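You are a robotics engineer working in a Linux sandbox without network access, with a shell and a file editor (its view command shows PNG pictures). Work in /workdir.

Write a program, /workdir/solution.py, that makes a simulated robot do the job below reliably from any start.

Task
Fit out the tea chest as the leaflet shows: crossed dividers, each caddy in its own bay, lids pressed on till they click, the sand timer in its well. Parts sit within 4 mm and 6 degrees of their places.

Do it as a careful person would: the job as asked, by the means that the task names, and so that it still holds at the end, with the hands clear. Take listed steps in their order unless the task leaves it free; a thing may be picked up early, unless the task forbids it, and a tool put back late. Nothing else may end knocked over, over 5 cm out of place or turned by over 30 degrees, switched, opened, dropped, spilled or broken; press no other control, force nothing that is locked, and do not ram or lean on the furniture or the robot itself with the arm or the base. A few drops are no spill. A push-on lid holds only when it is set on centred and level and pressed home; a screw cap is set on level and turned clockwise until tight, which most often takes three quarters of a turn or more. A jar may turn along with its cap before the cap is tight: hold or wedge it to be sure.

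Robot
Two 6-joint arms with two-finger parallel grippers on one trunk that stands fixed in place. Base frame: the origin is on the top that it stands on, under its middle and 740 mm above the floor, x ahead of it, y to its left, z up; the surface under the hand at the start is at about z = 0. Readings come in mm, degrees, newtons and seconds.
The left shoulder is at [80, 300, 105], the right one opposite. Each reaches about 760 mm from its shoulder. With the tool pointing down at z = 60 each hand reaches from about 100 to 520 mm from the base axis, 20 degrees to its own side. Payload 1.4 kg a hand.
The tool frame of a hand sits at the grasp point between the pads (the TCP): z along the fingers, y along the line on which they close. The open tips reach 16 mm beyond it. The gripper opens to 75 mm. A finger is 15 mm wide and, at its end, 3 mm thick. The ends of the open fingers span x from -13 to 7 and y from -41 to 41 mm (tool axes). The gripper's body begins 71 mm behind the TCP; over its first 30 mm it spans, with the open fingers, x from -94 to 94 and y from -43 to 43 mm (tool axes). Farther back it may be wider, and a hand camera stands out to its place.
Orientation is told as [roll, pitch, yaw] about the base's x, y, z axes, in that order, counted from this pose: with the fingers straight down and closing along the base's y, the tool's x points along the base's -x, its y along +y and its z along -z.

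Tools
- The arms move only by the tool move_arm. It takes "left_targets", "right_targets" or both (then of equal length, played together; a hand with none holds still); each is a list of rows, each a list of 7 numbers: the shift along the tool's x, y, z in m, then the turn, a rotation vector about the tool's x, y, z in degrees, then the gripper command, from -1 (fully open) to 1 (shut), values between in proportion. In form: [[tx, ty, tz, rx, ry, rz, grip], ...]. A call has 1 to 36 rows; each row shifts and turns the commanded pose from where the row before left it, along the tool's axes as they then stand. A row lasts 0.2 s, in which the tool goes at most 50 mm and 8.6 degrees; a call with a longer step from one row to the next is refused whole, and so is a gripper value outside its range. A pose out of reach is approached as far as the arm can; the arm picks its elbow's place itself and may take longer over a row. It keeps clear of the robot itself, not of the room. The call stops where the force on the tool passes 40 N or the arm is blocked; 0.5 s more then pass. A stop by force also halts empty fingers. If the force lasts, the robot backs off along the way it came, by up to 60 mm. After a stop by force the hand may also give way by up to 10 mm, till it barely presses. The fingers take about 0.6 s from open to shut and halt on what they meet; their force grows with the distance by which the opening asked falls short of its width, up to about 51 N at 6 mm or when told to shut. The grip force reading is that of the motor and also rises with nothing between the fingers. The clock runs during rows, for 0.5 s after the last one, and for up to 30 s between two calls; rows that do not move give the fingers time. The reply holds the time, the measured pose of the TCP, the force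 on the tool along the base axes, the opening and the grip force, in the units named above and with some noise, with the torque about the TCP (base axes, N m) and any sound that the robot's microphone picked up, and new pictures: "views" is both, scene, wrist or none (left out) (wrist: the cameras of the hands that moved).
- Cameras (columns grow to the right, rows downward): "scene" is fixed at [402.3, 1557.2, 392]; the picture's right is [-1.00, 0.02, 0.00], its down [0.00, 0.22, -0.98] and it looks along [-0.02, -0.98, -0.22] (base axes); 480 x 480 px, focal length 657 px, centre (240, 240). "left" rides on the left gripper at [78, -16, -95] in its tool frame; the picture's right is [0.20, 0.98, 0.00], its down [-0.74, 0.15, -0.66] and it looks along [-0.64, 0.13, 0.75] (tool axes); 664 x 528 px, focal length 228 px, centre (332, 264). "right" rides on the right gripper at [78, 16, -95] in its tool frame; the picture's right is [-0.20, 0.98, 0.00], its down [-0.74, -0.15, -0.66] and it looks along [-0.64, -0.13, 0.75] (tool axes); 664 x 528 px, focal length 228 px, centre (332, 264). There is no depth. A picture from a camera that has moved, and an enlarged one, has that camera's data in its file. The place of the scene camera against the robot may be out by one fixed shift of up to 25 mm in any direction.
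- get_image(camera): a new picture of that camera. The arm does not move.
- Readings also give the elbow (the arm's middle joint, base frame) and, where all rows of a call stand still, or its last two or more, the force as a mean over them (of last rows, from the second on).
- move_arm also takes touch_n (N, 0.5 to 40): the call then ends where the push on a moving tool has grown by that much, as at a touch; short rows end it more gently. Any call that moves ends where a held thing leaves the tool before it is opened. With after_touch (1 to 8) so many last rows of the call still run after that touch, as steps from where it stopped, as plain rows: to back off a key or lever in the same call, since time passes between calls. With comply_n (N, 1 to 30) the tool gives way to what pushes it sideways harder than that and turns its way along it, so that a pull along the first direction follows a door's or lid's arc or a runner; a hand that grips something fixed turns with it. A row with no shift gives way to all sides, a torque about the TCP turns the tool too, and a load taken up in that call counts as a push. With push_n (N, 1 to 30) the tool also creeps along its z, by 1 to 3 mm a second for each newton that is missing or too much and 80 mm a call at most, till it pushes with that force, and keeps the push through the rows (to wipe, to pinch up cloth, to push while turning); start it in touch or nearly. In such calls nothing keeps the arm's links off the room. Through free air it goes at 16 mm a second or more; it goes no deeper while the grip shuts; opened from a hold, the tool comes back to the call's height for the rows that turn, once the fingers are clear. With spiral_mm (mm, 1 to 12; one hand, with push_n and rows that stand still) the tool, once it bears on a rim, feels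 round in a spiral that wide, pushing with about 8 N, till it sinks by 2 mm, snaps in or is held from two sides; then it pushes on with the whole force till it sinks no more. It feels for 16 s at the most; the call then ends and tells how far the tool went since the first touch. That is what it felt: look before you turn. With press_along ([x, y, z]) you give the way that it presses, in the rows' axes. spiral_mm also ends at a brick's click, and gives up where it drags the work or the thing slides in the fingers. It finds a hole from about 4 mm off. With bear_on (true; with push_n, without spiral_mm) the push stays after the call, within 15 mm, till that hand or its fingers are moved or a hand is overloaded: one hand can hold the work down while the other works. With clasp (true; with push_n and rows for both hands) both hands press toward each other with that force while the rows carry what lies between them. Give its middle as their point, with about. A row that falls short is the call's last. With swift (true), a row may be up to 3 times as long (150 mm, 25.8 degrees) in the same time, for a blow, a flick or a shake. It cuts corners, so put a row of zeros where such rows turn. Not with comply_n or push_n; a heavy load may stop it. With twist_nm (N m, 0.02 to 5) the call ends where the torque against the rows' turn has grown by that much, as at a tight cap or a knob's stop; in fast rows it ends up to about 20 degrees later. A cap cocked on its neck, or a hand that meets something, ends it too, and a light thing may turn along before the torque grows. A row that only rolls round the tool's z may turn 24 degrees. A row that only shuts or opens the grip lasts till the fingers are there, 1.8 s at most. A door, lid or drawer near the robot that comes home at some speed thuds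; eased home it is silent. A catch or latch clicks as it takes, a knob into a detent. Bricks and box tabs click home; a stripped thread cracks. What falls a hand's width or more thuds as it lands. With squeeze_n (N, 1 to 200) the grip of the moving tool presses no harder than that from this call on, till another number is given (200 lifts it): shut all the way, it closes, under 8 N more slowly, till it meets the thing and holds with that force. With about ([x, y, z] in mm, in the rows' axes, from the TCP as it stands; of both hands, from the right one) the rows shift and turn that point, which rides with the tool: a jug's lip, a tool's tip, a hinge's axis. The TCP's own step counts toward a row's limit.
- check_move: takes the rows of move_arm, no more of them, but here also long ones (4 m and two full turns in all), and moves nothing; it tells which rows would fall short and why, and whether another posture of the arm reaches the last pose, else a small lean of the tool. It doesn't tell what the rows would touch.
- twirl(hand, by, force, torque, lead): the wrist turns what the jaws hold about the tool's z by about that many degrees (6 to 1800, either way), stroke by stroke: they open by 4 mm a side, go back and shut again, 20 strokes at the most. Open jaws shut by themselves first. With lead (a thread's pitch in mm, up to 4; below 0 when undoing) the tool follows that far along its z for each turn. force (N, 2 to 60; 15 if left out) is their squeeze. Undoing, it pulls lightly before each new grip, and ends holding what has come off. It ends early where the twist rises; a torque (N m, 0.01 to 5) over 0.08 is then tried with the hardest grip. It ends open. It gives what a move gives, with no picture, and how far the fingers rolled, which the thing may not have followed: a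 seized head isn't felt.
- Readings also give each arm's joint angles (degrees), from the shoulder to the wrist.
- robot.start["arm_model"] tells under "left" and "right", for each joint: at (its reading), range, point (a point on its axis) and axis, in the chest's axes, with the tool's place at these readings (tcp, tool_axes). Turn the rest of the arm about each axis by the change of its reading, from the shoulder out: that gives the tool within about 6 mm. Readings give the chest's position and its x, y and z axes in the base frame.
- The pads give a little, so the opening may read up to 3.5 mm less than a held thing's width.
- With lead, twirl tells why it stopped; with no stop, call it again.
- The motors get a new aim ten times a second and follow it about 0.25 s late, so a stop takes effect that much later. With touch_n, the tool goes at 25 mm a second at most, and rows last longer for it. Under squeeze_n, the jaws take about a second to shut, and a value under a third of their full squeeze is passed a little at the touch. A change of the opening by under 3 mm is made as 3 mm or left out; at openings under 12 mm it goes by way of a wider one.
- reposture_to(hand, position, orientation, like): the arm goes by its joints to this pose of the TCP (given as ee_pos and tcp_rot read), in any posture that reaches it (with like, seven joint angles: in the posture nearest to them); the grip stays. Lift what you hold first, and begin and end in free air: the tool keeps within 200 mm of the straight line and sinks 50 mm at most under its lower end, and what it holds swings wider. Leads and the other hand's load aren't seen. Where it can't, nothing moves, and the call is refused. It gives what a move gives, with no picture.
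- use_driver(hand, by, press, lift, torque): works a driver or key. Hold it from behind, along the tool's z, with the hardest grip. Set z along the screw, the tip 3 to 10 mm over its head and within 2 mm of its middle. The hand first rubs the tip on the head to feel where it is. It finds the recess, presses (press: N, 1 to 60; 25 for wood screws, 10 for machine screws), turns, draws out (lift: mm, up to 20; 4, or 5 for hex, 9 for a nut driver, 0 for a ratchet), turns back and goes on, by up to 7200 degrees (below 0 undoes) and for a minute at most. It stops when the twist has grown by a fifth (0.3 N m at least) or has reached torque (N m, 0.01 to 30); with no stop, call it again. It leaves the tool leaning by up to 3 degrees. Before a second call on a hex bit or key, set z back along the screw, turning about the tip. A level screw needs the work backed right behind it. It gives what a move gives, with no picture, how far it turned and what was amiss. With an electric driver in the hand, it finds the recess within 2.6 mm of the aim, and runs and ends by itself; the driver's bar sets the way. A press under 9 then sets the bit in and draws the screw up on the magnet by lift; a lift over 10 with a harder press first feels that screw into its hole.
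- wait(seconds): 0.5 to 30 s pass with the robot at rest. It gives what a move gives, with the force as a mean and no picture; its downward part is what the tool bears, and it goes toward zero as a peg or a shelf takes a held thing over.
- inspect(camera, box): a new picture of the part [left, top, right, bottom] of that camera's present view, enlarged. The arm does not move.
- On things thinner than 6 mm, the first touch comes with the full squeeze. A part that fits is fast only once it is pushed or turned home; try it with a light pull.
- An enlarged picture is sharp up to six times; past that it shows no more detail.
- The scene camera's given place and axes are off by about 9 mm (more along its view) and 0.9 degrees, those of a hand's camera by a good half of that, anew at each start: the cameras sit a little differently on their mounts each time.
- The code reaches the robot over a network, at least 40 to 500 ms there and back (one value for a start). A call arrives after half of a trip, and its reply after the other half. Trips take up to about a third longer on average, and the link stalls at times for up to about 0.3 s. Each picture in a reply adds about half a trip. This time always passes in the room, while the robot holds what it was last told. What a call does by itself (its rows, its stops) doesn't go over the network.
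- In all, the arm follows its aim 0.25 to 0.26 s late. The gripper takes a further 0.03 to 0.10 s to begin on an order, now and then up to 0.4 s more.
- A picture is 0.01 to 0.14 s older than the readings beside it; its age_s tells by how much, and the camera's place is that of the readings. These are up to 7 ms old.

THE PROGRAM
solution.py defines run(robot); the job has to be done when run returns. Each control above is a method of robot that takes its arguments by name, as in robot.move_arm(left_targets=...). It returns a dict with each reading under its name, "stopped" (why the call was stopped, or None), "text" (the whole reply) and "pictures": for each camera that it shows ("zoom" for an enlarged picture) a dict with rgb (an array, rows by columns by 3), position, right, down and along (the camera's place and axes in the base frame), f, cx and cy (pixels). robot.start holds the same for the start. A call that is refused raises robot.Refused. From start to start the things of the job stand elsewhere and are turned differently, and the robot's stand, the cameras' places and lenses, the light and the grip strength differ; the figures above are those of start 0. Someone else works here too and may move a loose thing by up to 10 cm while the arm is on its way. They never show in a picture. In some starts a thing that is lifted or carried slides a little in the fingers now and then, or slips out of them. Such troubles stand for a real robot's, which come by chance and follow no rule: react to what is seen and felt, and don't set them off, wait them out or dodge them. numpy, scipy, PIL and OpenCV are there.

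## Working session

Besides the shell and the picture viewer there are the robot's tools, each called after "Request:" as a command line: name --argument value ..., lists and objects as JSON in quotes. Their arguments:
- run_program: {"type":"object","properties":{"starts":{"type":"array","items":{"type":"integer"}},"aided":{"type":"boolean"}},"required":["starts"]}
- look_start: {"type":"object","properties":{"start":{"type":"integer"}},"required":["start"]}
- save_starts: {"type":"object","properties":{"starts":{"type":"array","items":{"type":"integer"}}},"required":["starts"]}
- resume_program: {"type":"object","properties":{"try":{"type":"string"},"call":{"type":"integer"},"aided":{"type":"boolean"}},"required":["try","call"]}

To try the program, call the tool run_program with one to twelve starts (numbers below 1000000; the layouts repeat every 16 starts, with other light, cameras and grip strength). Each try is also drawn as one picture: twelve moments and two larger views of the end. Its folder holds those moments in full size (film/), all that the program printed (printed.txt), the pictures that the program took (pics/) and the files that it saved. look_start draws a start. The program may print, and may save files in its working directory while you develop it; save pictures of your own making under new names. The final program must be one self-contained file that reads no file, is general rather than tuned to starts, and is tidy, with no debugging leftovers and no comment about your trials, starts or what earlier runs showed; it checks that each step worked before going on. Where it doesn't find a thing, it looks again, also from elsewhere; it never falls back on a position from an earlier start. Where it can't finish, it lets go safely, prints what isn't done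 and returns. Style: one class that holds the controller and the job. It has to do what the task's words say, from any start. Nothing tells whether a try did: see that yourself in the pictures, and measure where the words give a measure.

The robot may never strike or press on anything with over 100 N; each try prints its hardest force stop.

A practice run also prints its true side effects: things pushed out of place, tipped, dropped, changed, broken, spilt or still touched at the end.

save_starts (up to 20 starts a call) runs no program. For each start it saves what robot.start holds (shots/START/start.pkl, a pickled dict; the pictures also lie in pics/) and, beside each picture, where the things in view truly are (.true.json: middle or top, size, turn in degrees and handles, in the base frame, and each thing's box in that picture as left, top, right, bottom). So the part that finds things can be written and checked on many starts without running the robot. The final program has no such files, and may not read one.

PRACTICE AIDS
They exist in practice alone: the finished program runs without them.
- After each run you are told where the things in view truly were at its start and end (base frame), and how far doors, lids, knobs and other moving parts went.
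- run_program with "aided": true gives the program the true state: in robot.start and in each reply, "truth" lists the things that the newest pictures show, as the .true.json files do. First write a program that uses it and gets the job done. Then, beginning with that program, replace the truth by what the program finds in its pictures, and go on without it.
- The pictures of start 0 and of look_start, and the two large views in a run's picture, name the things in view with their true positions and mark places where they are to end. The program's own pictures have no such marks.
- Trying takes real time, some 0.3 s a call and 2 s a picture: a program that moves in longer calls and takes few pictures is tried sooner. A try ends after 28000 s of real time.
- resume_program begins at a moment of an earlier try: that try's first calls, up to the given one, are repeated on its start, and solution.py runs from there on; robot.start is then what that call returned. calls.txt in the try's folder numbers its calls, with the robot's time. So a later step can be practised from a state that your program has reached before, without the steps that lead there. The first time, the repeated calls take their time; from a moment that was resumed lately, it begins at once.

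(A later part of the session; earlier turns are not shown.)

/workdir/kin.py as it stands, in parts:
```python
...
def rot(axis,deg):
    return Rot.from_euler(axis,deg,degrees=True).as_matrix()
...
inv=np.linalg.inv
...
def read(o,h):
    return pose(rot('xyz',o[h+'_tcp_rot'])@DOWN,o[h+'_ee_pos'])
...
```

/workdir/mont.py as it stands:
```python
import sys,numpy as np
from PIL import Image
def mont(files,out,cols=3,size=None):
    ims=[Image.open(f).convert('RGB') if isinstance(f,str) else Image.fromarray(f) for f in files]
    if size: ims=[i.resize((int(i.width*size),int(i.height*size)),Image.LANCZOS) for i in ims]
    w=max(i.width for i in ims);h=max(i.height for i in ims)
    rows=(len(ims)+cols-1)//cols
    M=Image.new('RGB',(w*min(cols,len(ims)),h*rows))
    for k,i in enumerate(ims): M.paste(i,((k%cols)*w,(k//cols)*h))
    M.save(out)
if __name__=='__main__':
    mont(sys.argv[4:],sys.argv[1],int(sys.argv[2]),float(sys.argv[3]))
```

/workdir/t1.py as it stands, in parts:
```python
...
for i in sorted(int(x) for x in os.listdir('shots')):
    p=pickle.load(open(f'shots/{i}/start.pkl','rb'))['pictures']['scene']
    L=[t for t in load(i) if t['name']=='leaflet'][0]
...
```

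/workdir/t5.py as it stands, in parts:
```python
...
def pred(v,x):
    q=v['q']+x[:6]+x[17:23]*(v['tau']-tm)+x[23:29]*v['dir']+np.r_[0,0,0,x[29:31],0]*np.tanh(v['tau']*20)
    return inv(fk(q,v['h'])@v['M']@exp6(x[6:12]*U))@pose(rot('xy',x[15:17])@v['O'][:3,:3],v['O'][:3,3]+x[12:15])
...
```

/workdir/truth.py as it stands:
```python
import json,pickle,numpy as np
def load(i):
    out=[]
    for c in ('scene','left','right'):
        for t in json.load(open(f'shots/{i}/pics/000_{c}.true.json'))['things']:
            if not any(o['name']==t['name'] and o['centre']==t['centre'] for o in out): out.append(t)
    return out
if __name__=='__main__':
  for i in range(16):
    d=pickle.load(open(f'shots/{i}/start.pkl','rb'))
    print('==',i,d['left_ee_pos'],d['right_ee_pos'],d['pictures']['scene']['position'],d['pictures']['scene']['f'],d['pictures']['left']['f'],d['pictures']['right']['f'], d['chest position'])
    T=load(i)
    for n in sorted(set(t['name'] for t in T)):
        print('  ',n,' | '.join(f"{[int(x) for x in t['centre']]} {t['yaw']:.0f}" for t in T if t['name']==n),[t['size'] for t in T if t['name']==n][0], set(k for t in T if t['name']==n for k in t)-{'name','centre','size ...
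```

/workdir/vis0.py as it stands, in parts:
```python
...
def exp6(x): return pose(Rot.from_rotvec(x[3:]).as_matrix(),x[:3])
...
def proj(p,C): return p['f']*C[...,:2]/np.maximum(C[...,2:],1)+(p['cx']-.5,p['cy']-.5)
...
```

```bash
mkdir -p /workdir/src && cd /workdir && cat > src/a_geometry.py <<'E'
"""Fits out the tea chest: crossed dividers, four caddies, their lids and the sand timer.

Lengths are in mm and angles in degrees. A pose is a 4 x 4 matrix; most helpers also take
stacks of poses. Things are found by matching their known shapes to the hand cameras' pictures.
"""
from itertools import product
from types import SimpleNamespace

import cv2
import numpy as np
from numpy.linalg import inv, norm
from scipy import ndimage
from scipy.optimize import least_squares
from scipy.spatial import ConvexHull
from scipy.spatial.transform import Rotation

# ---------------------------------------------------------------------------- poses

X, Y, Z = range(3)
DOWN = np.diag([-1.0, 1.0, -1.0, 1.0])


def shift(x=0.0, y=0.0, z=0.0):
    offset = np.stack(np.broadcast_arrays(x, y, z), -1)
    pose = np.tile(np.eye(4), offset.shape[:-1] + (1, 1))
    pose[..., :3, 3] = offset
    return pose


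def turn(axis, angle):
    angle = np.radians(angle)
    pose = np.tile(np.eye(4), np.shape(angle) + (1, 1))
    i, j = (axis + 1) % 3, (axis + 2) % 3
    pose[..., i, i] = pose[..., j, j] = np.cos(angle)
    pose[..., j, i], pose[..., i, j] = np.sin(angle), -np.sin(angle)
    return pose


def to_pose(step):
    """The pose of a shift and a rotation vector."""
    step = np.array(step, float)
    pose = shift(step[..., 0], step[..., 1], step[..., 2])
    spin = Rotation.from_rotvec(step[..., 3:].reshape(-1, 3), degrees=True)
    pose[..., :3, :3] = spin.as_matrix().reshape(step.shape[:-1] + (3, 3))
    return pose


def to_step(pose):
    spin = Rotation.from_matrix(pose[..., :3, :3]).as_rotvec(degrees=True)
    return np.concatenate([pose[..., :3, 3], spin], -1)


def moved(pose, points):
    """Points (n x 3) carried by a pose, or by each pose of a stack."""
    return np.asarray(points) @ np.swapaxes(pose[..., :3, :3], -1, -2) + pose[..., None, :3, 3]


def wrapped(angle):
    return (angle + 180) % 360 - 180


def bearing(vector):
    return np.degrees(np.arctan2(vector[..., Y], vector[..., X]))


def heading(pose):
    return bearing(pose[..., :3, X])


def lean(pose):
    return np.degrees(np.arccos(np.clip(pose[..., Z, Z], -1, 1)))


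def grid(*axes):
    return [values.ravel() for values in np.meshgrid(*axes, indexing="ij")]


# ---------------------------------------------------------------------------- the arms

SHOULDER, UPPER_ARM, FOREARM, ELBOW_CRANK, WRIST = 20.0, 264.0, 252.24, 13.76, 74.0
TCP_OFFSET = np.array([44.0, 0.0, 166.3])
JOINT_AXES = (Z, Y, Y, Y, X, Z)


def link_poses(joints):
    """The poses of the six links and of the tool, in the frame of the arm's foot."""
    q = np.moveaxis(np.asarray(joints, float), -1, 0)
    poses = [turn(Z, q[0])]
    for link in (shift(x=SHOULDER) @ turn(Y, q[1]),
                 shift(z=UPPER_ARM) @ turn(Y, q[2] - ELBOW_CRANK),
                 shift(z=FOREARM) @ turn(Y, q[3] + ELBOW_CRANK - 180),
                 shift(z=-WRIST) @ turn(X, q[4]),
                 turn(Z, q[5]),
                 DOWN @ shift(*TCP_OFFSET)):
        poses.append(poses[-1] @ link)
    return poses


def joints_for(tool):
    """The inverse of link_poses; NaN where the pose is too far away."""
    wrist = tool[..., :3, 3] - tool[..., :3, :3] @ TCP_OFFSET
    swing = bearing(wrist)
    rest = turn(Z, -swing) @ tool @ DOWN
    pitch = np.arctan2(rest[..., X, Z], rest[..., Z, Z])
    side = -np.arcsin(np.clip(rest[..., Y, Z], -1, 1))
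    roll = np.arctan2(rest[..., Y, X], rest[..., Y, Y])
    out = norm(wrist[..., :2], axis=-1) - SHOULDER + WRIST * np.sin(pitch)
    up = wrist[..., Z] + WRIST * np.cos(pitch)
    cosine = (out ** 2 + up ** 2 - UPPER_ARM ** 2 - FOREARM ** 2) / (2 * UPPER_ARM * FOREARM)
    bend = np.arccos(np.where(np.abs(cosine) <= 1, cosine, np.nan))
    lift = np.arctan2(out, up) - np.arctan2(FOREARM * np.sin(bend), UPPER_ARM + FOREARM * cosine)
    lift, bend, pitch, side, roll = np.degrees([lift, bend, pitch, side, roll])
    bend = bend + ELBOW_CRANK
    return np.stack([swing, lift, bend, pitch + 180 - lift - bend, side, roll], -1)


def levers(joints):
    """The lever (m) of the hand's weight about each joint."""
    links = link_poses(joints)
    middle = moved(links[5], [(0, 0, -50)])[..., 0, :]
    return np.stack([np.cross(link[..., :3, axis], link[..., :3, 3] - middle)[..., Z]
                     for link, axis in zip(links, JOINT_AXES)], -1) / 1000


E
cat > src/b_shapes.py <<'E'
# ---------------------------------------------------------------------------- shapes
# A shape is a set of convex, coloured solids and of short edge pieces. An edge piece is a row
# of its middle, its run and a flag that tells if it shows inside the outline too.

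def solid(colour, corners):
    corners = np.array(corners, float)
    planes = np.unique(ConvexHull(corners).equations.round(5), axis=0)
    return SimpleNamespace(colour=colour, corners=corners, planes=planes)


def block(colour, xs, ys, zs):
    return solid(colour, list(product(xs, ys, zs)))


def lathe(colour, *profile):
    return solid(colour, np.vstack([ring(r, z, count=24)[:, :3] for r, z in profile]))


def line(*corners, sharp=True, pitch=6.0):
    pieces = []
    for start, end in zip(np.array(corners[:-1], float), np.array(corners[1:], float)):
        count = max(1, round(norm(end - start) / pitch))
        run = (end - start) / count
        pieces += [[*(start + (k + 0.5) * run), *run, sharp] for k in range(count)]
    return np.array(pieces)


def frame(xs, ys, z, **style):
    return line(*[(xs[i], ys[j], z) for i, j in ((0, 0), (1, 0), (1, 1), (0, 1), (0, 0))], **style)


def ring(radius, z, x=0.0, sharp=True, count=48):
    angle = np.arange(count) * 2 * np.pi / count
    run, same = 2 * np.pi * radius / count, np.ones(count)
    return np.c_[x + radius * np.cos(angle), radius * np.sin(angle), z * same,
                 -run * np.sin(angle), run * np.cos(angle), 0 * same, sharp * same]


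def moved_edges(pose, edges):
    return np.c_[moved(pose, edges[:, :3]), edges[:, 3:6] @ pose[:3, :3].T, edges[:, 6]]


def make_shape(solids, edges, drums=(), band=2.0):
    """drums: (radius, foot, top) of round parts; band: how far from the outline colours count."""
    corners = np.vstack([part.corners for part in solids])
    middle = (corners.min(0) + corners.max(0)) / 2
    return SimpleNamespace(solids=solids, edges=np.vstack(edges), drums=drums, band=band,
                           corners=corners, middle=middle, height=corners[:, Z].max(),
                           radius=norm(corners - middle, axis=1).max())


CHEST_FLOOR, CHEST_RIM, WELL_RIM, WELL_X, BAY = 8.0, 52.0, 34.0, 90.0, 29.5


def chest_shape():
    outer, inner, end, groove = 67.0, 56.0, 112.0, 3.5
    full, tall = (-outer, outer), (0, CHEST_RIM)
    plinth = (-outer - 4, end + 4), (-outer - 4, outer + 4)
    solids = [block("mahogany", (outer, end), full, (0, WELL_RIM)),
              block("mahogany", *plinth, (2.5, 5.5))]
    edges = [frame(full, full, CHEST_RIM), ring(14.9, WELL_RIM, x=WELL_X, count=28),
             frame(*plinth, 2.5, sharp=False, pitch=12), frame(*plinth, 5.5, sharp=False, pitch=12),
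             line(*[(x, y, WELL_RIM) for x, y in
                    ((outer, outer), (end, outer), (end, -outer), (outer, -outer))])]
    for side in (-1, 1):
        wall = (side * inner, side * outer)
        solids += [block("mahogany", wall, full, tall), block("mahogany", full, wall, tall)]
        edges += [line((x, side * outer, foot), (x, side * outer, top)) for x, foot, top in
                  ((-outer, 10, CHEST_RIM), (outer, WELL_RIM, CHEST_RIM), (end, 10, WELL_RIM))]
        half_wall = np.vstack([
            line((inner, side * 6, CHEST_RIM), (inner, side * inner, CHEST_RIM)),
            line((inner, side * groove, 20), (inner, side * groove, 48))])
        edges += [moved_edges(turn(Z, angle), half_wall) for angle in (0, 90, 180, 270)]
    return make_shape(solids, edges, band=5.0)


def divider_shape(colour, slot_on_top):
    long, thick, tall, slot = 60.5, (-3.0, 3.0), 43.0, 3.5
    mouth, back = (tall, 0.0) if slot_on_top else (0.0, tall)
    solids = [block(colour, (-long, long), thick, (back, tall / 2))]
    edges = [line((-long, y, back), (long, y, back), pitch=5) for y in thick]
    for side in (-1, 1):
        near, far = side * slot, side * long
        solids.append(block(colour, (near, far), thick, (0, tall)))
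        edges += [line((near, y, tall / 2), (near, y, mouth), (far, y, mouth), (far, y, back),
                       pitch=4) for y in thick]
        edges += [line((far, -2, z), (far, 2, z), pitch=2) for z in (0, tall)]
    return make_shape(solids, edges)


def stand_shape(dividers=()):
    """The stand, with those of the dividers that are still in it."""
    plate = (-45, 45), (-50, 50)
    solids = [block("wood", *plate, (0, 8))]
    edges = [frame(*plate, 8), frame(*plate, 0, sharp=False)]
    for y in (-33.5, -18.5, 18.5, 33.5):
        solids.append(block("wood", (-40, 40), (y - 4, y + 4), (0, 20)))
        edges.append(frame((-40, 40), (y - 4, y + 4), 20, pitch=10))
    for name in dividers:
        solids += [solid(part.colour, moved(IN_STAND[name], part.corners))
                   for part in SHAPES[name].solids]
        edges.append(moved_edges(IN_STAND[name], SHAPES[name].edges))
    return make_shape(solids, edges, band=3.0)


def caddy_shape(colour):
    return make_shape([lathe(colour, (25, 0), (25, 74))],
                      [ring(25, 74), ring(22, 74), ring(25, 0.3, sharp=False)], [(25, 0, 74)])


def lid_shape():
    return make_shape([lathe("yellow", (21, 0), (25, 5.5), (25, 6.5), (18, 10), (5, 12)),
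                       lathe("yellow", (8, 16), (8, 26), (3, 28)), lathe("yellow", (5, 8), (5, 18))],
                      [ring(25, 5.5, sharp=False), ring(25, 6.5, sharp=False),
                       ring(21, 0, sharp=False), ring(18, 10, sharp=False), ring(8, 26, count=20)],
                      [(8, 16, 26)])


def timer_shape():
    return make_shape([lathe("yellow", (14, 0), (14, 8)), lathe("yellow", (14, 70), (14, 78))],
                      [ring(14, z, sharp=z == 78, count=32) for z in (0, 8, 70, 78)],
                      [(14, 0, 8), (14, 70, 78)])


def leaflet_shape():
    board = [(x, y, z) for x in (-210, 210) for y, z in ((-96, 2), (-94, 0), (45, 265), (47, 264))]
    prop = [(x, y, z) for x in (-170, 170) for y, z in ((-85, 0), (97, 0), (30, 215))]
    return make_shape([solid("paper", board), solid("paper", prop)],
                      [line(board[0], board[4], board[6], board[2], board[0], pitch=15)], band=6.0)


def hand_shape(opening):
    """The fingers and the gripper's body, in the tool frame."""
    solids = [block("black", (-94, 4), (-44, 44), (-100, -60)),
              block("black", (-74, -14), (-30, 30), (-200, -100))]
    edges = []
    front = 6.6
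    sections = ((16, -6, 2.3), (-9, -27, 6.5), (-45, -66, 23), (-68, -97, 23))  # z, back, thickness
    for side in (-1, 1):
        cuts = [[(x, side * (opening / 2 + y), z) for x in (front, back) for y in (0, thick)]
                for z, back, thick in sections]
        solids += [solid("black", lower + upper) for lower, upper in zip(cuts, cuts[1:])]
        edges += [line(*[cut[k] for cut in cuts[:count]], sharp=False, pitch=4)
                  for k, count in ((0, 2), (1, 3), (2, 2))]
        edges += [line(cuts[0][0], cuts[0][k], sharp=False, pitch=pitch) for k, pitch in ((1, 1), (2, 3))]
    return make_shape(solids, edges)


COLOURS = ("red", "green", "blue", "yellow")
DIVIDERS = ("pale divider", "dark divider")
CADDIES = tuple(f"{colour} caddy" for colour in COLOURS)
LIDS = tuple(f"lid {number}" for number in range(1, 5))
IN_STAND = {"pale divider": shift(0, 26, 8), "dark divider": shift(0, -26, 8)}
SHAPES = {"chest": chest_shape(), "leaflet": leaflet_shape(), "sand timer": timer_shape(),
          "pale divider": divider_shape("wood", True), "dark divider": divider_shape("walnut", False),
          **{name: caddy_shape(colour) for name, colour in zip(CADDIES, COLOURS)},
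          **dict.fromkeys(LIDS, lid_shape())}
SHAPES["stand"] = stand_shape(DIVIDERS)


def cast(shape, eye, rays, grown=0.0):
    """Where rays from the eye enter each solid, in ray lengths; infinite where they miss."""
    entries = []
    for part in shape.solids:
        height = part.planes[:, :3] @ eye + part.planes[:, 3] - grown
        rate = rays @ part.planes[:, :3].T
        crossing = -height / np.where(rate == 0, 1e-12, rate)
        enter = np.where(rate < 0, crossing, 0).max(1)
        leave = np.where(rate >= 0, crossing, np.inf).min(1)
        entries.append(np.where(enter < leave, enter, np.inf))
    return np.array(entries)


def distance(shape, pose, points, cap=60.0):
    """How far points are from a shape at least (capped); below zero inside it."""
    local = moved(inv(pose), points.reshape(-1, 3))
    gaps = np.full(len(local), cap)
    near = ((local > shape.corners.min(0) - cap) & (local < shape.corners.max(0) + cap)).all(1)
    close = local[near].T
    gaps[near] = np.min([(part.planes[:, :3] @ close + part.planes[:, 3:]).max(0)
                         for part in shape.solids], axis=0, initial=cap)
    return gaps.reshape(points.shape[:-1])


E
cat > t6.py <<'E'
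import sys;sys.argv.append('x')
import io,contextlib
with contextlib.redirect_stdout(io.StringIO()): exec(open('t5.py').read())
S={};exec(open('src/a_geometry.py').read()+open('src/b_shapes.py').read(),S)
import truth
from mont import mont
data={};ims=[]
names={'tea chest':'chest','divider stand':'stand','caddy lid':'lid 1'}
for k,v in enumerate(W):
    st=int(v['run'][9:]);T=truth.load(st);C=v['O']@inv(pred(v,X[v['run']]));p=v['p'];objs=[];cad=iter(S['CADDIES'])
    for t in T:
        n=next(cad) if t['name']=='tea caddy' else names.get(t['name'],t['name'])
        P=pose(rot('z',t['yaw']+90*(n=='stand')),(*t['centre'][:2],t['foot_top_z'][0]))
        objs.append((n,S['stand_shape']() if n=='stand' else S['SHAPES'][n],v['O'] if n=='chest' else P))
    objs.append(('hand',S['hand_shape'](75),C@inv(v['M']@exp6(X[v['run']][6:12]*U))))
    uu,vv=S['grid'](np.arange(2,664,4),np.arange(2,400,4));rays=np.c_[(uu-331.5)/p['f'],(vv-263.5)/p['f'],1+0*uu]@C[:3,:3].T
    ids=[]
    for gr in(-2,2):
        D=np.array([S['cast'](s,(inv(P)@C)[:3,3],rays@P[:3,:3],gr if n!='leaflet' else 0).min(0) for n,s,P in objs]+[np.where(rays[:,2]<0,-C[2,3]/rays[:,2],1e5)]);ids.append(D.argmin(0))
    im=cv2.GaussianBlur(p['rgb'].astype('f4'),(0,0),1)[vv,uu]
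    for j,n in enumerate([o[0] for o in objs]+['table']):
        data.setdefault((st,n),[]).append(im[(ids[0]==j)&(ids[1]==j)&(D.min(0)<(300 if n=='table' else 500))])
    if k in(0,30,52,80):
        im=p['rgb'].copy()
        for n,s,P in objs:
            for a in proj(p,app(inv(C)@P,s.edges[:,:3])):
                if abs(a).max()<1e4: cv2.circle(im,tuple(np.round(a).astype(int).tolist()),0,(0,255,0))
        ims.append(im[:400])
mont(ims,'v/a.png',2,1.2)
data={k:np.vstack(v) for k,v in data.items()};pickle.dump(data,open('col.pkl','wb'))
for n in sorted(set(k[1] for k in data)):
    for st in (11,12,0,13):
        if (st,n) not in data or len(data[st,n])<20: continue
        ref=np.median(data[st,'table'],0);d=data[st,n]/ref*np.array([.8,.95,1.12])
        hsv=cv2.cvtColor(d[None].astype('f4'),cv2.COLOR_RGB2HSV)[0];hsv[:,0]=(hsv[:,0]+60)%360-60
        if st in(11,12) or n=='table':print(n,st,np.percentile(hsv[:,0],[10,50,90]).round(),np.percentile(hsv[:,1],[10,50,90]),np.percentile(hsv[:,2],[10,50,90]),ref.round() if n=='table' else '')
E
python3 t6.py
```

```text
blue caddy 11 [ 52. 218. 222.] [0.04 0.41 0.63] [0.32 0.52 0.85] 
blue caddy 12 [210. 219. 221.] [0.11 0.59 0.64] [0.33 0.5  0.72] 
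chest 11 [-2. 12. 15.] [0.2  0.46 0.86] [0.16 0.46 0.64] 
chest 12 [-0. 12. 15.] [0.22 0.42 0.83] [0.18 0.45 0.6 ] 
dark divider 11 [13. 18. 22.] [0.2  0.3  0.38] [0.24 0.3  0.4 ] 
dark divider 12 [13. 20. 24.] [0.17 0.3  0.36] [0.29 0.38 0.48] 
green caddy 11 [ 55. 142. 179.] [0.08 0.34 0.46] [0.26 0.46 0.67] 
green caddy 12 [126. 153. 193.] [0.06 0.31 0.46] [0.29 0.43 0.88] 
hand 11 [169. 206. 212.] [0.05 0.12 0.24] [0.25 0.37 0.92] 
hand 12 [191. 208. 214.] [0.08 0.15 0.24] [0.27 0.39 0.82] 
leaflet 11 [ 15. 182. 194.] [0.03 0.05 0.25] [0.66 1.29 1.47] 
leaflet 12 [  7. 198. 204.] [0.07 0.09 0.22] [0.59 1.25 1.47] 
lid 1 11 [40. 42. 50.] [0.38 0.63 0.71] [0.55 0.84 1.24] 
lid 1 12 [41. 45. 54.] [0.32 0.53 0.66] [0.61 1.06 1.48] 
pale divider 11 [36. 39. 42.] [0.22 0.32 0.39] [0.47 0.6  0.97] 
pale divider 12 [37. 43. 48.] [0.19 0.25 0.34] [0.45 0.67 0.95] 
red caddy 11 [-17.  -2.  47.] [0.14 0.49 0.67] [0.31 0.55 0.69] 
red caddy 12 [-19.  -4.  56.] [0.1  0.47 0.63] [0.33 0.54 0.76] 
sand timer 11 [35. 43. 49.] [0.23 0.5  0.59] [0.52 0.85 1.49] 
sand timer 12 [37. 44. 52.] [0.23 0.41 0.54] [0.47 0.88 1.53] 
stand 11 [31. 32. 33.] [0.35 0.4  0.52] [0.42 0.62 0.84] 
stand 12 [30. 32. 34.] [0.35 0.41 0.45] [0.42 0.57 0.74] 
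table 11 [211. 212. 213.] [0.26 0.28 0.29] [0.81 1.12 1.27] [102. 114. 125.]
table 12 [211. 212. 213.] [0.27 0.29 0.3 ] [0.83 1.12 1.27] [128. 140. 153.]
table 0 [210. 212. 213.] [0.26 0.29 0.3 ] [0.83 1.12 1.42] [ 92. 106. 121.]
table 13 [211. 212. 214.] [0.26 0.29 0.3 ] [0.8  1.12 1.31] [117. 131. 138.]
yellow caddy 11 [44. 47. 49.] [0.13 0.59 0.69] [0.48 0.87 1.09] 
yellow caddy 12 [44. 48. 51.] [0.2  0.62 0.69] [0.47 0.83 1.07] 
```

View /workdir/v/a.png

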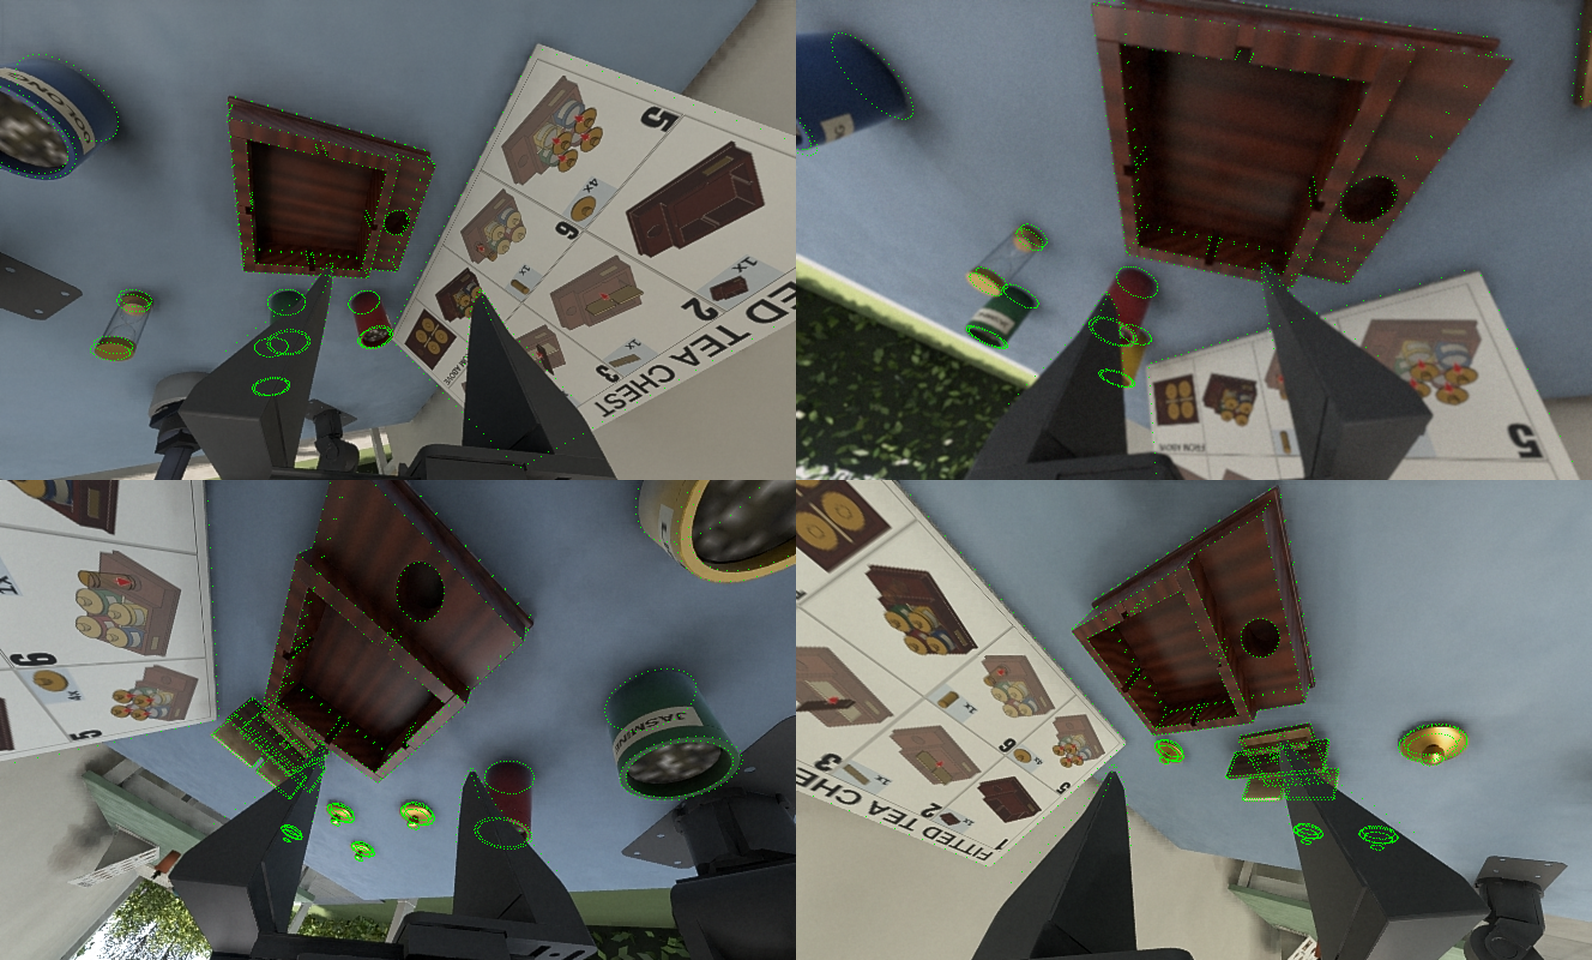

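```bash
cd /workdir && python3 - <<'E'
s=open('src/b_shapes.py').read()
s=s.replace('''    return make_shape([lathe("yellow", (14, 0), (14, 8)), lathe("yellow", (14, 70), (14, 78))],
                      [ring(14, z, sharp=z == 78, count=32) for z in (0, 8, 70, 78)],''','''    return make_shape([lathe("yellow", (14, 70), (14, 78)), lathe("yellow", (14, 0), (14, 8)),
                       lathe("glass", (13.5, 8), (13.5, 70))],
                      [ring(14, z, sharp=z > 0, count=32) for z in (0, 70, 78)],''')
s=s.replace('''    solids = [block("mahogany", (outer, end), full, (0, WELL_RIM)),
              block("mahogany", *plinth, (2.5, 5.5))]''','''    solids = [block("mahogany", *plinth, (2.5, 5.5)),
              block("mahogany", (outer, end), full, (0, WELL_RIM))]''')
open('src/b_shapes.py','w').write(s)
E
cat > src/c_vision.py <<'E'
# ---------------------------------------------------------------------------- pictures

TABLE_RGB = np.array([88.0, 104.5, 123.0])
ANY = (-999, 999)
PAINTS = {  # ranges of hue, saturation and value once the table has been scaled to TABLE_RGB
    "table": ((203, 221), (0.2, 0.37), ANY),
    "mahogany": ((-12, 20), (0.17, 2), ANY),
    "walnut": ((2, 27), (0.1, 0.5), ANY),
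    "wood": ((27, 56), (0.13, 0.62), ANY),
    "red": ((-28, 5), (0.3, 2), ANY),
    "green": ((105, 185), (0.2, 2), ANY),
    "blue": ((205, 240), (0.41, 2), ANY),
    "yellow": ((35, 64), (0.3, 2), ANY),
    "paper": (ANY, (-1, 0.18), (70, 999)),
    "black": (ANY, (-1, 0.24), (-99, 70)),
    "glass": (ANY, (2, 3), ANY),
}


def table_gains(pictures):
    """The gains that bring the blue table, which fills most of the pictures' top, to TABLE_RGB."""
    pixels = np.vstack([cv2.blur(picture["rgb"], (5, 5))[:200:4, 100:-100:4].reshape(-1, 3)
                        for picture in pictures]) + 1.0
    blueness = pixels[:, 2] / pixels[:, 0]
    table = np.abs(blueness / np.percentile(blueness, 80) - 1) < 0.05
    return TABLE_RGB / np.median(pixels[table], axis=0)


def make_view(picture, gains):
    rgb = (picture["rgb"] * gains).astype(np.float32)
    hsv = cv2.cvtColor(cv2.GaussianBlur(rgb, (0, 0), 0.8), cv2.COLOR_RGB2HSV)
    hsv[..., 0] = (hsv[..., 0] + 60) % 360 - 60
    return SimpleNamespace(rgb=rgb, hsv=hsv, masks={}, focal=picture["f"],
                           centre=np.array([picture["cx"], picture["cy"]]) - 0.5,
                           size=np.array(rgb.shape[1::-1]))


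def mask(view, colour):
    """How much each pixel has that colour, from 0 to 1."""
    if colour not in view.masks:
        share = np.ones(view.rgb.shape[:2], np.float32)
        for channel, ((low, high), soft) in enumerate(zip(PAINTS[colour], (6, 0.08, 20))):
            value = view.hsv[..., channel]
            share *= np.clip(np.minimum(value - low, high - value) / soft + 0.5, 0, 1)
        view.masks[colour] = share
    return view.masks[colour]


def pixels_of(view, points):
    local = (points - view.camera[:3, 3]) @ view.camera[:3, :3]
    return view.focal * local[..., :2] / np.maximum(local[..., 2:], 1.0) + view.centre


def rays_of(view, pixels):
    return np.c_[(pixels - view.centre) / view.focal, np.ones(len(pixels))] @ view.camera[:3, :3].T


def read(image, pixels):
    """The image's values at pixels (rows x columns x 2)."""
    return cv2.remap(image, np.clip(pixels, -9, 9999).astype(np.float32), None, cv2.INTER_LINEAR,
                     borderMode=cv2.BORDER_REPLICATE)


def in_frame(view, pixels):
    return ((pixels > 3) & (pixels < view.size - 4)).all(-1)


def in_sight(view, points, screens):
    """Which points lie in the picture and not behind one of the screens (shapes with poses)."""
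    clear = in_frame(view, pixels_of(view, points))
    eye = view.camera[:3, 3]
    rays = points - eye
    for shape, pose in screens:
        middle = moved(pose, [shape.middle])[0] - eye
        along = np.clip(rays @ middle / (rays ** 2).sum(1), 0, 1)
        near = clear & (norm(rays * along[:, None] - middle, axis=1) < shape.radius + 2)
        if near.any():
            entries = cast(shape, moved(inv(pose), [eye])[0], rays[near] @ pose[:3, :3], grown=1.2)
            clear[near] = entries.min(0) > 1
    return clear


def facing_edges(view, shape, pose):
    """The edge pieces that the shape itself does not hide.

    inward points into the shape where a piece is on its outline and is zero elsewhere.
    """
    eye = moved(inv(pose), [view.camera[:3, 3]])[0]
    edges = [shape.edges]
    for (radius, foot, top), side in product(shape.drums, (-1, 1)):
        if norm(eye[:2]) > radius:
            angle = np.arctan2(eye[Y], eye[X]) + side * np.arccos(radius / norm(eye[:2]))
            x, y = radius * np.cos(angle), radius * np.sin(angle)
            edges.append(line((x, y, foot), (x, y, top), pitch=3))
    edges = np.vstack(edges)
    edges = edges[cast(shape, eye, edges[:, :3] - eye, grown=-0.25).min(0) > 1]
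    rays = edges[:, :3] - eye
    across = np.cross(rays, edges[:, 3:6])
    across /= norm(across, axis=1, keepdims=True) + 1e-9
    one, other = (cast(shape, eye, rays + 0.45 * side * across) for side in (1, -1))
    side = np.isfinite(one.min(0)) * 1.0 - np.isfinite(other.min(0))
    colours = np.array([part.colour for part in shape.solids])[np.minimum(one, other).argmin(0)]
    keep = (side != 0) | (edges[:, 6] > 0)
    edges = moved_edges(pose, edges[keep])
    return SimpleNamespace(points=edges[:, :3], runs=edges[:, 3:6], side=side[keep],
                           inward=(across * side[:, None])[keep] @ pose[:3, :3].T,
                           colours=colours[keep])


def subset(edges, keep):
    return SimpleNamespace(**{key: value[keep] for key, value in vars(edges).items()})


def colour_scores(view, shape, pose, shifts, screens):
    """For each shift: how well the colours change at the outline. Also the part of it in sight."""
    edges = facing_edges(view, shape, pose)
    edges = subset(edges, (edges.side != 0) & (edges.colours != "glass"))
    clear = in_sight(view, edges.points, screens)
    scores = np.zeros(len(shifts))
    for colour, depth in product(set(edges.colours[clear]), (0.7, 1.6)):
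        part = subset(edges, clear & (edges.colours == colour))
        inner, outer = (pixels_of(view, part.points + way * shape.band * part.inward + shifts[:, None])
                        for way in (depth, -depth))
        apart = 0.7 * (1 - read(mask(view, colour), outer)) + 0.3 * read(mask(view, "table"), outer)
        scores += (read(mask(view, colour), inner) * apart * in_frame(view, inner)).sum(1) / 2
    return scores / max(clear.sum(), 1), clear.sum() / max(len(clear), 1)


def table_shifts(reach, pitch):
    steps = np.arange(-reach, reach + 0.1, pitch)
    return np.stack(grid(steps, steps, [0.0]), -1)


def blobs(view, shape):
    """Places on the table where a patch of the shape's first colour could be that shape."""
    part = shape.solids[0]
    patches = (mask(view, part.colour) > 0.5).astype(np.uint8)
    patches = cv2.morphologyEx(patches, cv2.MORPH_OPEN, np.ones((3, 3), np.uint8))
    _, _, stats, middles = cv2.connectedComponentsWithStats(patches)
    rays = rays_of(view, middles[1:])
    depth = (part.corners[:, Z].mean() - view.camera[Z, 3]) / np.minimum(rays[:, Z], -1e-3)
    area = stats[1:, cv2.CC_STAT_AREA] * (depth / view.focal) ** 2 / norm(rays, axis=1)
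    share = area / np.prod(np.sort(np.ptp(part.corners, axis=0))[1:])
    likely = (share > 0.1) & (share < 4) & (depth > 0) & (depth * norm(rays, axis=1) < 750)
    return (view.camera[:3, 3] + rays * depth[:, None])[likely, :2]


def edge_peaks(view, edges, pixels, runs, normals, span, count=5):
    """The offsets (px) and strengths (0 to 1) of the clearest steps in colour across each piece."""
    offsets = np.arange(-span - 3, span + 3.1, 0.5)
    taps = (pixels[:, None, None] + offsets[:, None, None] * normals[:, None, None]
            + np.linspace(-0.35, 0.35, 5)[:, None] * runs[:, None, None]).reshape(len(pixels), -1, 2)
    profile = read(view.rgb, taps).reshape(len(pixels), -1, 5, 3).mean(2)
    slope = 2 * norm(ndimage.gaussian_filter1d(profile, 2.0, axis=1, order=1), axis=2)
    strength = slope / (slope + 1.5 + 0.03 * profile.mean(2))
    for colour in set(edges.colours[edges.side != 0]):
        rows = (edges.colours == colour) & (edges.side != 0)
        share = read(mask(view, colour), taps[rows]).reshape(rows.sum(), -1, 5).mean(2)
        rise = 9 * ndimage.gaussian_filter1d(share, 3.0, axis=1, order=1) * edges.side[rows, None]
        strength[rows] *= 1 + 0.7 * np.clip(rise, -1, 1)
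    before, here, after = slope[:, 5:-7], slope[:, 6:-6], slope[:, 7:-5]
    strength = strength[:, 6:-6] * ((here > before) & (here >= after)) / 1.7
    places = offsets[6:-6] + np.clip(
        0.25 * (before - after) / np.minimum(before - 2 * here + after, -1e-6), -0.5, 0.5)
    best = np.argsort(-strength, axis=1)[:, :count]
    return np.take_along_axis(places, best, 1), np.take_along_axis(strength, best, 1)


def best_step(rates, places, strengths, noise, starts, span):
    """The step (in units of its spread) that lays most edge pieces onto peaks."""
    def agree(steps, width):
        misses = places - (steps @ rates.T)[..., None]
        votes = strengths * np.exp(-0.5 * (misses / width[:, None]) ** 2)
        chosen = votes.argmax(2)[..., None]
        return (np.take_along_axis(values, chosen, 2)[..., 0] for values in (misses, votes))

    steps = starts
    for wide, kept in zip(span * np.array([0.2, 0.14, 0.1, 0.06, 0.03, 0, 0, 0]),
                          (60, 40, 30, 20, 20, 10, 3, 1)):
        width = np.maximum(wide, 1.5 * noise)
        misses, votes = agree(steps, width)
        order = np.argsort(0.004 * (steps ** 2).sum(1) - votes.mean(1))[:kept]
        steps, misses, votes = steps[order], misses[order], votes[order]
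        weights = votes / width ** 2
        firmness = (rates.T * weights[:, None]) @ rates
        pull = (weights * misses) @ rates - steps
        steps = steps + np.linalg.solve(firmness + np.eye(6), pull[..., None])[..., 0]
    return steps[0], firmness[0], np.clip(votes[0] / 0.3, 0, 1).mean()


def match(view, shape, pose, pivot, spread, screens):
    """Fits the shape's edges to the picture, or gives None if too few are in sight.

    The pose may be off by about spread (three shifts, three turns) in the axes of the pivot.
    """
    spread, step, anchor = np.array(spread, float), np.zeros(6), inv(pose) @ pivot
    for scatter in (1.0, 0.25, 0.0):
        axes = pivot @ to_pose(step * spread)
        edges = facing_edges(view, shape, axes @ inv(anchor))
        runs = (pixels_of(view, edges.points + edges.runs / 2)
                - pixels_of(view, edges.points - edges.runs / 2))
        clear = in_sight(view, edges.points, screens) & (norm(runs, axis=1) > 0.3)
        if clear.sum() < 12:
            return None
        edges, runs = subset(edges, clear), runs[clear]
        pixels = pixels_of(view, edges.points)
        normals = np.c_[-runs[:, 1], runs[:, 0]] / norm(runs, axis=1, keepdims=True)
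        nudged = moved(axes @ to_pose(np.diag(spread) / 100) @ inv(axes), edges.points)
        rates = 100 * ((pixels_of(view, nudged) - pixels) * normals).sum(2).T
        span = int(np.clip(3 * scatter * np.percentile(norm(rates, axis=1), 85), 4, 60))
        places, strengths = edge_peaks(view, edges, pixels, runs, normals, span)
        noise = np.hypot(0.45, 0.12 * view.focal / norm(edges.points - view.camera[:3, 3], axis=1))
        starts = np.random.default_rng(0).normal(size=(1 + int(1200 * scatter), 6))
        starts *= scatter * np.linspace(0, 1.6, len(starts))[:, None] ** 0.5
        step, firmness, quality = best_step(rates, places + (rates @ step)[:, None], strengths,
                                            noise, step + starts, span)
    return SimpleNamespace(pose=pivot @ to_pose(step * spread) @ inv(anchor), anchor=anchor,
                           firmness=firmness / np.outer(spread, spread), quality=quality,
                           surprise=norm(step), share=clear.mean(), edges=edges)


E
cat > t7.py <<'E'
# finger model from many start pictures
import pickle,os,time
exec(open('src/a_geometry.py').read()+open('src/b_shapes.py').read()+open('src/c_vision.py').read())
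np.set_printoptions(suppress=True,linewidth=200,precision=2)
from mont import mont
src=open('src/b_shapes.py').read();src=src[src.index('def hand_shape'):src.index('COLOURS =')]
src=src.replace('(opening)','(opening,g)').replace('((16, -6, 2.3), (-9, -27, 6.5), (-45, -66, 23),','((16, g[0], g[1]), (-9+g[6], g[2], g[3]), (-45, -66, g[4]),').replace('opening / 2 + y','opening / 2 + y + g[5]*(y==0)*(z<10)').replace('hand_shape','hs')
exec(src)
V=[]
for i in sorted(int(x) for x in os.listdir('shots')):
    d=pickle.load(open(f'shots/{i}/start.pkl','rb'))
    for h,s in(('left',1),('right',-1)):
        p=d['pictures'][h];v=make_view(p,table_gains([p]));v.h=h;v.o=d[h+'_opening']
        M=shift(77.8,-15.7*s,-94.6);M[:3,:3]=Rotation.from_matrix([[.203*s,-.7384,-.6432],[.9792,.153*s,.1332*s],[0,-.6568,.754]]).as_matrix();v.camera=M;v.pose=np.eye(4);V.append(v)
g=np.array([-6,2.3,-27,6.5,23,0,0.])
for it in range(4):
    A=0;b=0;t=time.time()
    for v in V:
        S=hs(v.o,g);m=v.m=match(v,S,np.eye(4),v.camera,[5,5,5,.4,.4,.4],[]);e=m.edges
        e=facing_edges(v,S,m.pose);px=pixels_of(v,e.points);ru=pixels_of(v,e.points+e.runs/2)-pixels_of(v,e.points-e.runs/2);n=np.c_[-ru[:,1],ru[:,0]]/norm(ru,axis=1,keepdims=True)
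        r,st=edge_peaks(v,e,px,ru,n,3,1);r=r[:,0];w=st[:,0]/(1+r**2)
        idx=norm(moved(m.pose,S.edges[:,:3])[None]-e.points[:,None],axis=2).argmin(1)
        Jg=np.array([((pixels_of(v,moved(m.pose,hs(v.o,g+d*.001).edges[idx,:3]))-px)*n).sum(1)*1000 for d in np.eye(7)]).T*w[:,None]
        Jp=100*((pixels_of(v,moved(v.camera@to_pose(np.diag([5,5,5,.4,.4,.4])/100)@inv(v.camera),e.points))-px)*n).sum(2).T*w[:,None]
        x=to_step(inv(v.camera)@m.pose@v.camera)/[5,5,5,.4,.4,.4]
        Jp=np.vstack([Jp,np.eye(6)*.7]);Jg=np.vstack([Jg,np.zeros((6,7))]);rr=np.r_[r*w,-x*.7]
        Jg-=Jp@np.linalg.lstsq(Jp,Jg,rcond=None)[0];A=A+Jg.T@Jg;b=b+Jg.T@rr;v.r=np.median(abs(r))
    g=g+np.linalg.solve(A+np.eye(7),b);print(g,np.mean([v.r for v in V]),np.percentile([v.m.quality for v in V],[0,10,50]),time.time()-t)
for h in('left','right'):
    x=np.array([to_step(inv(v.m.pose)@shift(*v.camera[:3,3])) for v in V if v.h==h]);print(h,x.mean(0),x.std(0))
ims=[]
for v in V[:6]:
    im=cv2.resize(np.clip(v.rgb*1.4,0,255).astype('u1')[200:380,190:480],None,fx=2,fy=2)
    for a in pixels_of(v,v.m.edges.points): cv2.circle(im,(int((a[0]-190)*2+1),int((a[1]-200)*2+1)),1,(0,255,0),-1)
    ims.append(im)
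mont(ims,'v/a.png',3,.8)
E
python3 t7.py
```

```text
[ -5.34   2.67 -27.16   7.26  21.76   0.19  -1.2 ] 0.3495855289382032 [0.86 0.89 0.96] 2.110473394393921
[ -5.14   2.75 -27.51   7.49  21.79   0.31  -1.7 ] 0.11480151639423436 [0.92 0.96 0.99] 1.8622701168060303
[ -5.09   2.77 -27.71   7.55  21.81   0.37  -1.83] 0.1024427645218869 [0.92 0.96 0.99] 1.8951759338378906
[ -5.09   2.78 -27.82   7.57  21.82   0.4   -1.87] 0.10317958301554124 [0.92 0.96 0.99] 1.9604785442352295
left [ 80.08 -16.39 -95.78   0.01   0.04  -0.02] [4.28 2.78 4.98 0.24 0.22 0.2 ]
right [ 79.57  15.97 -93.74  -0.04   0.03   0.03] [5.38 2.76 4.58 0.23 0.23 0.17]
```

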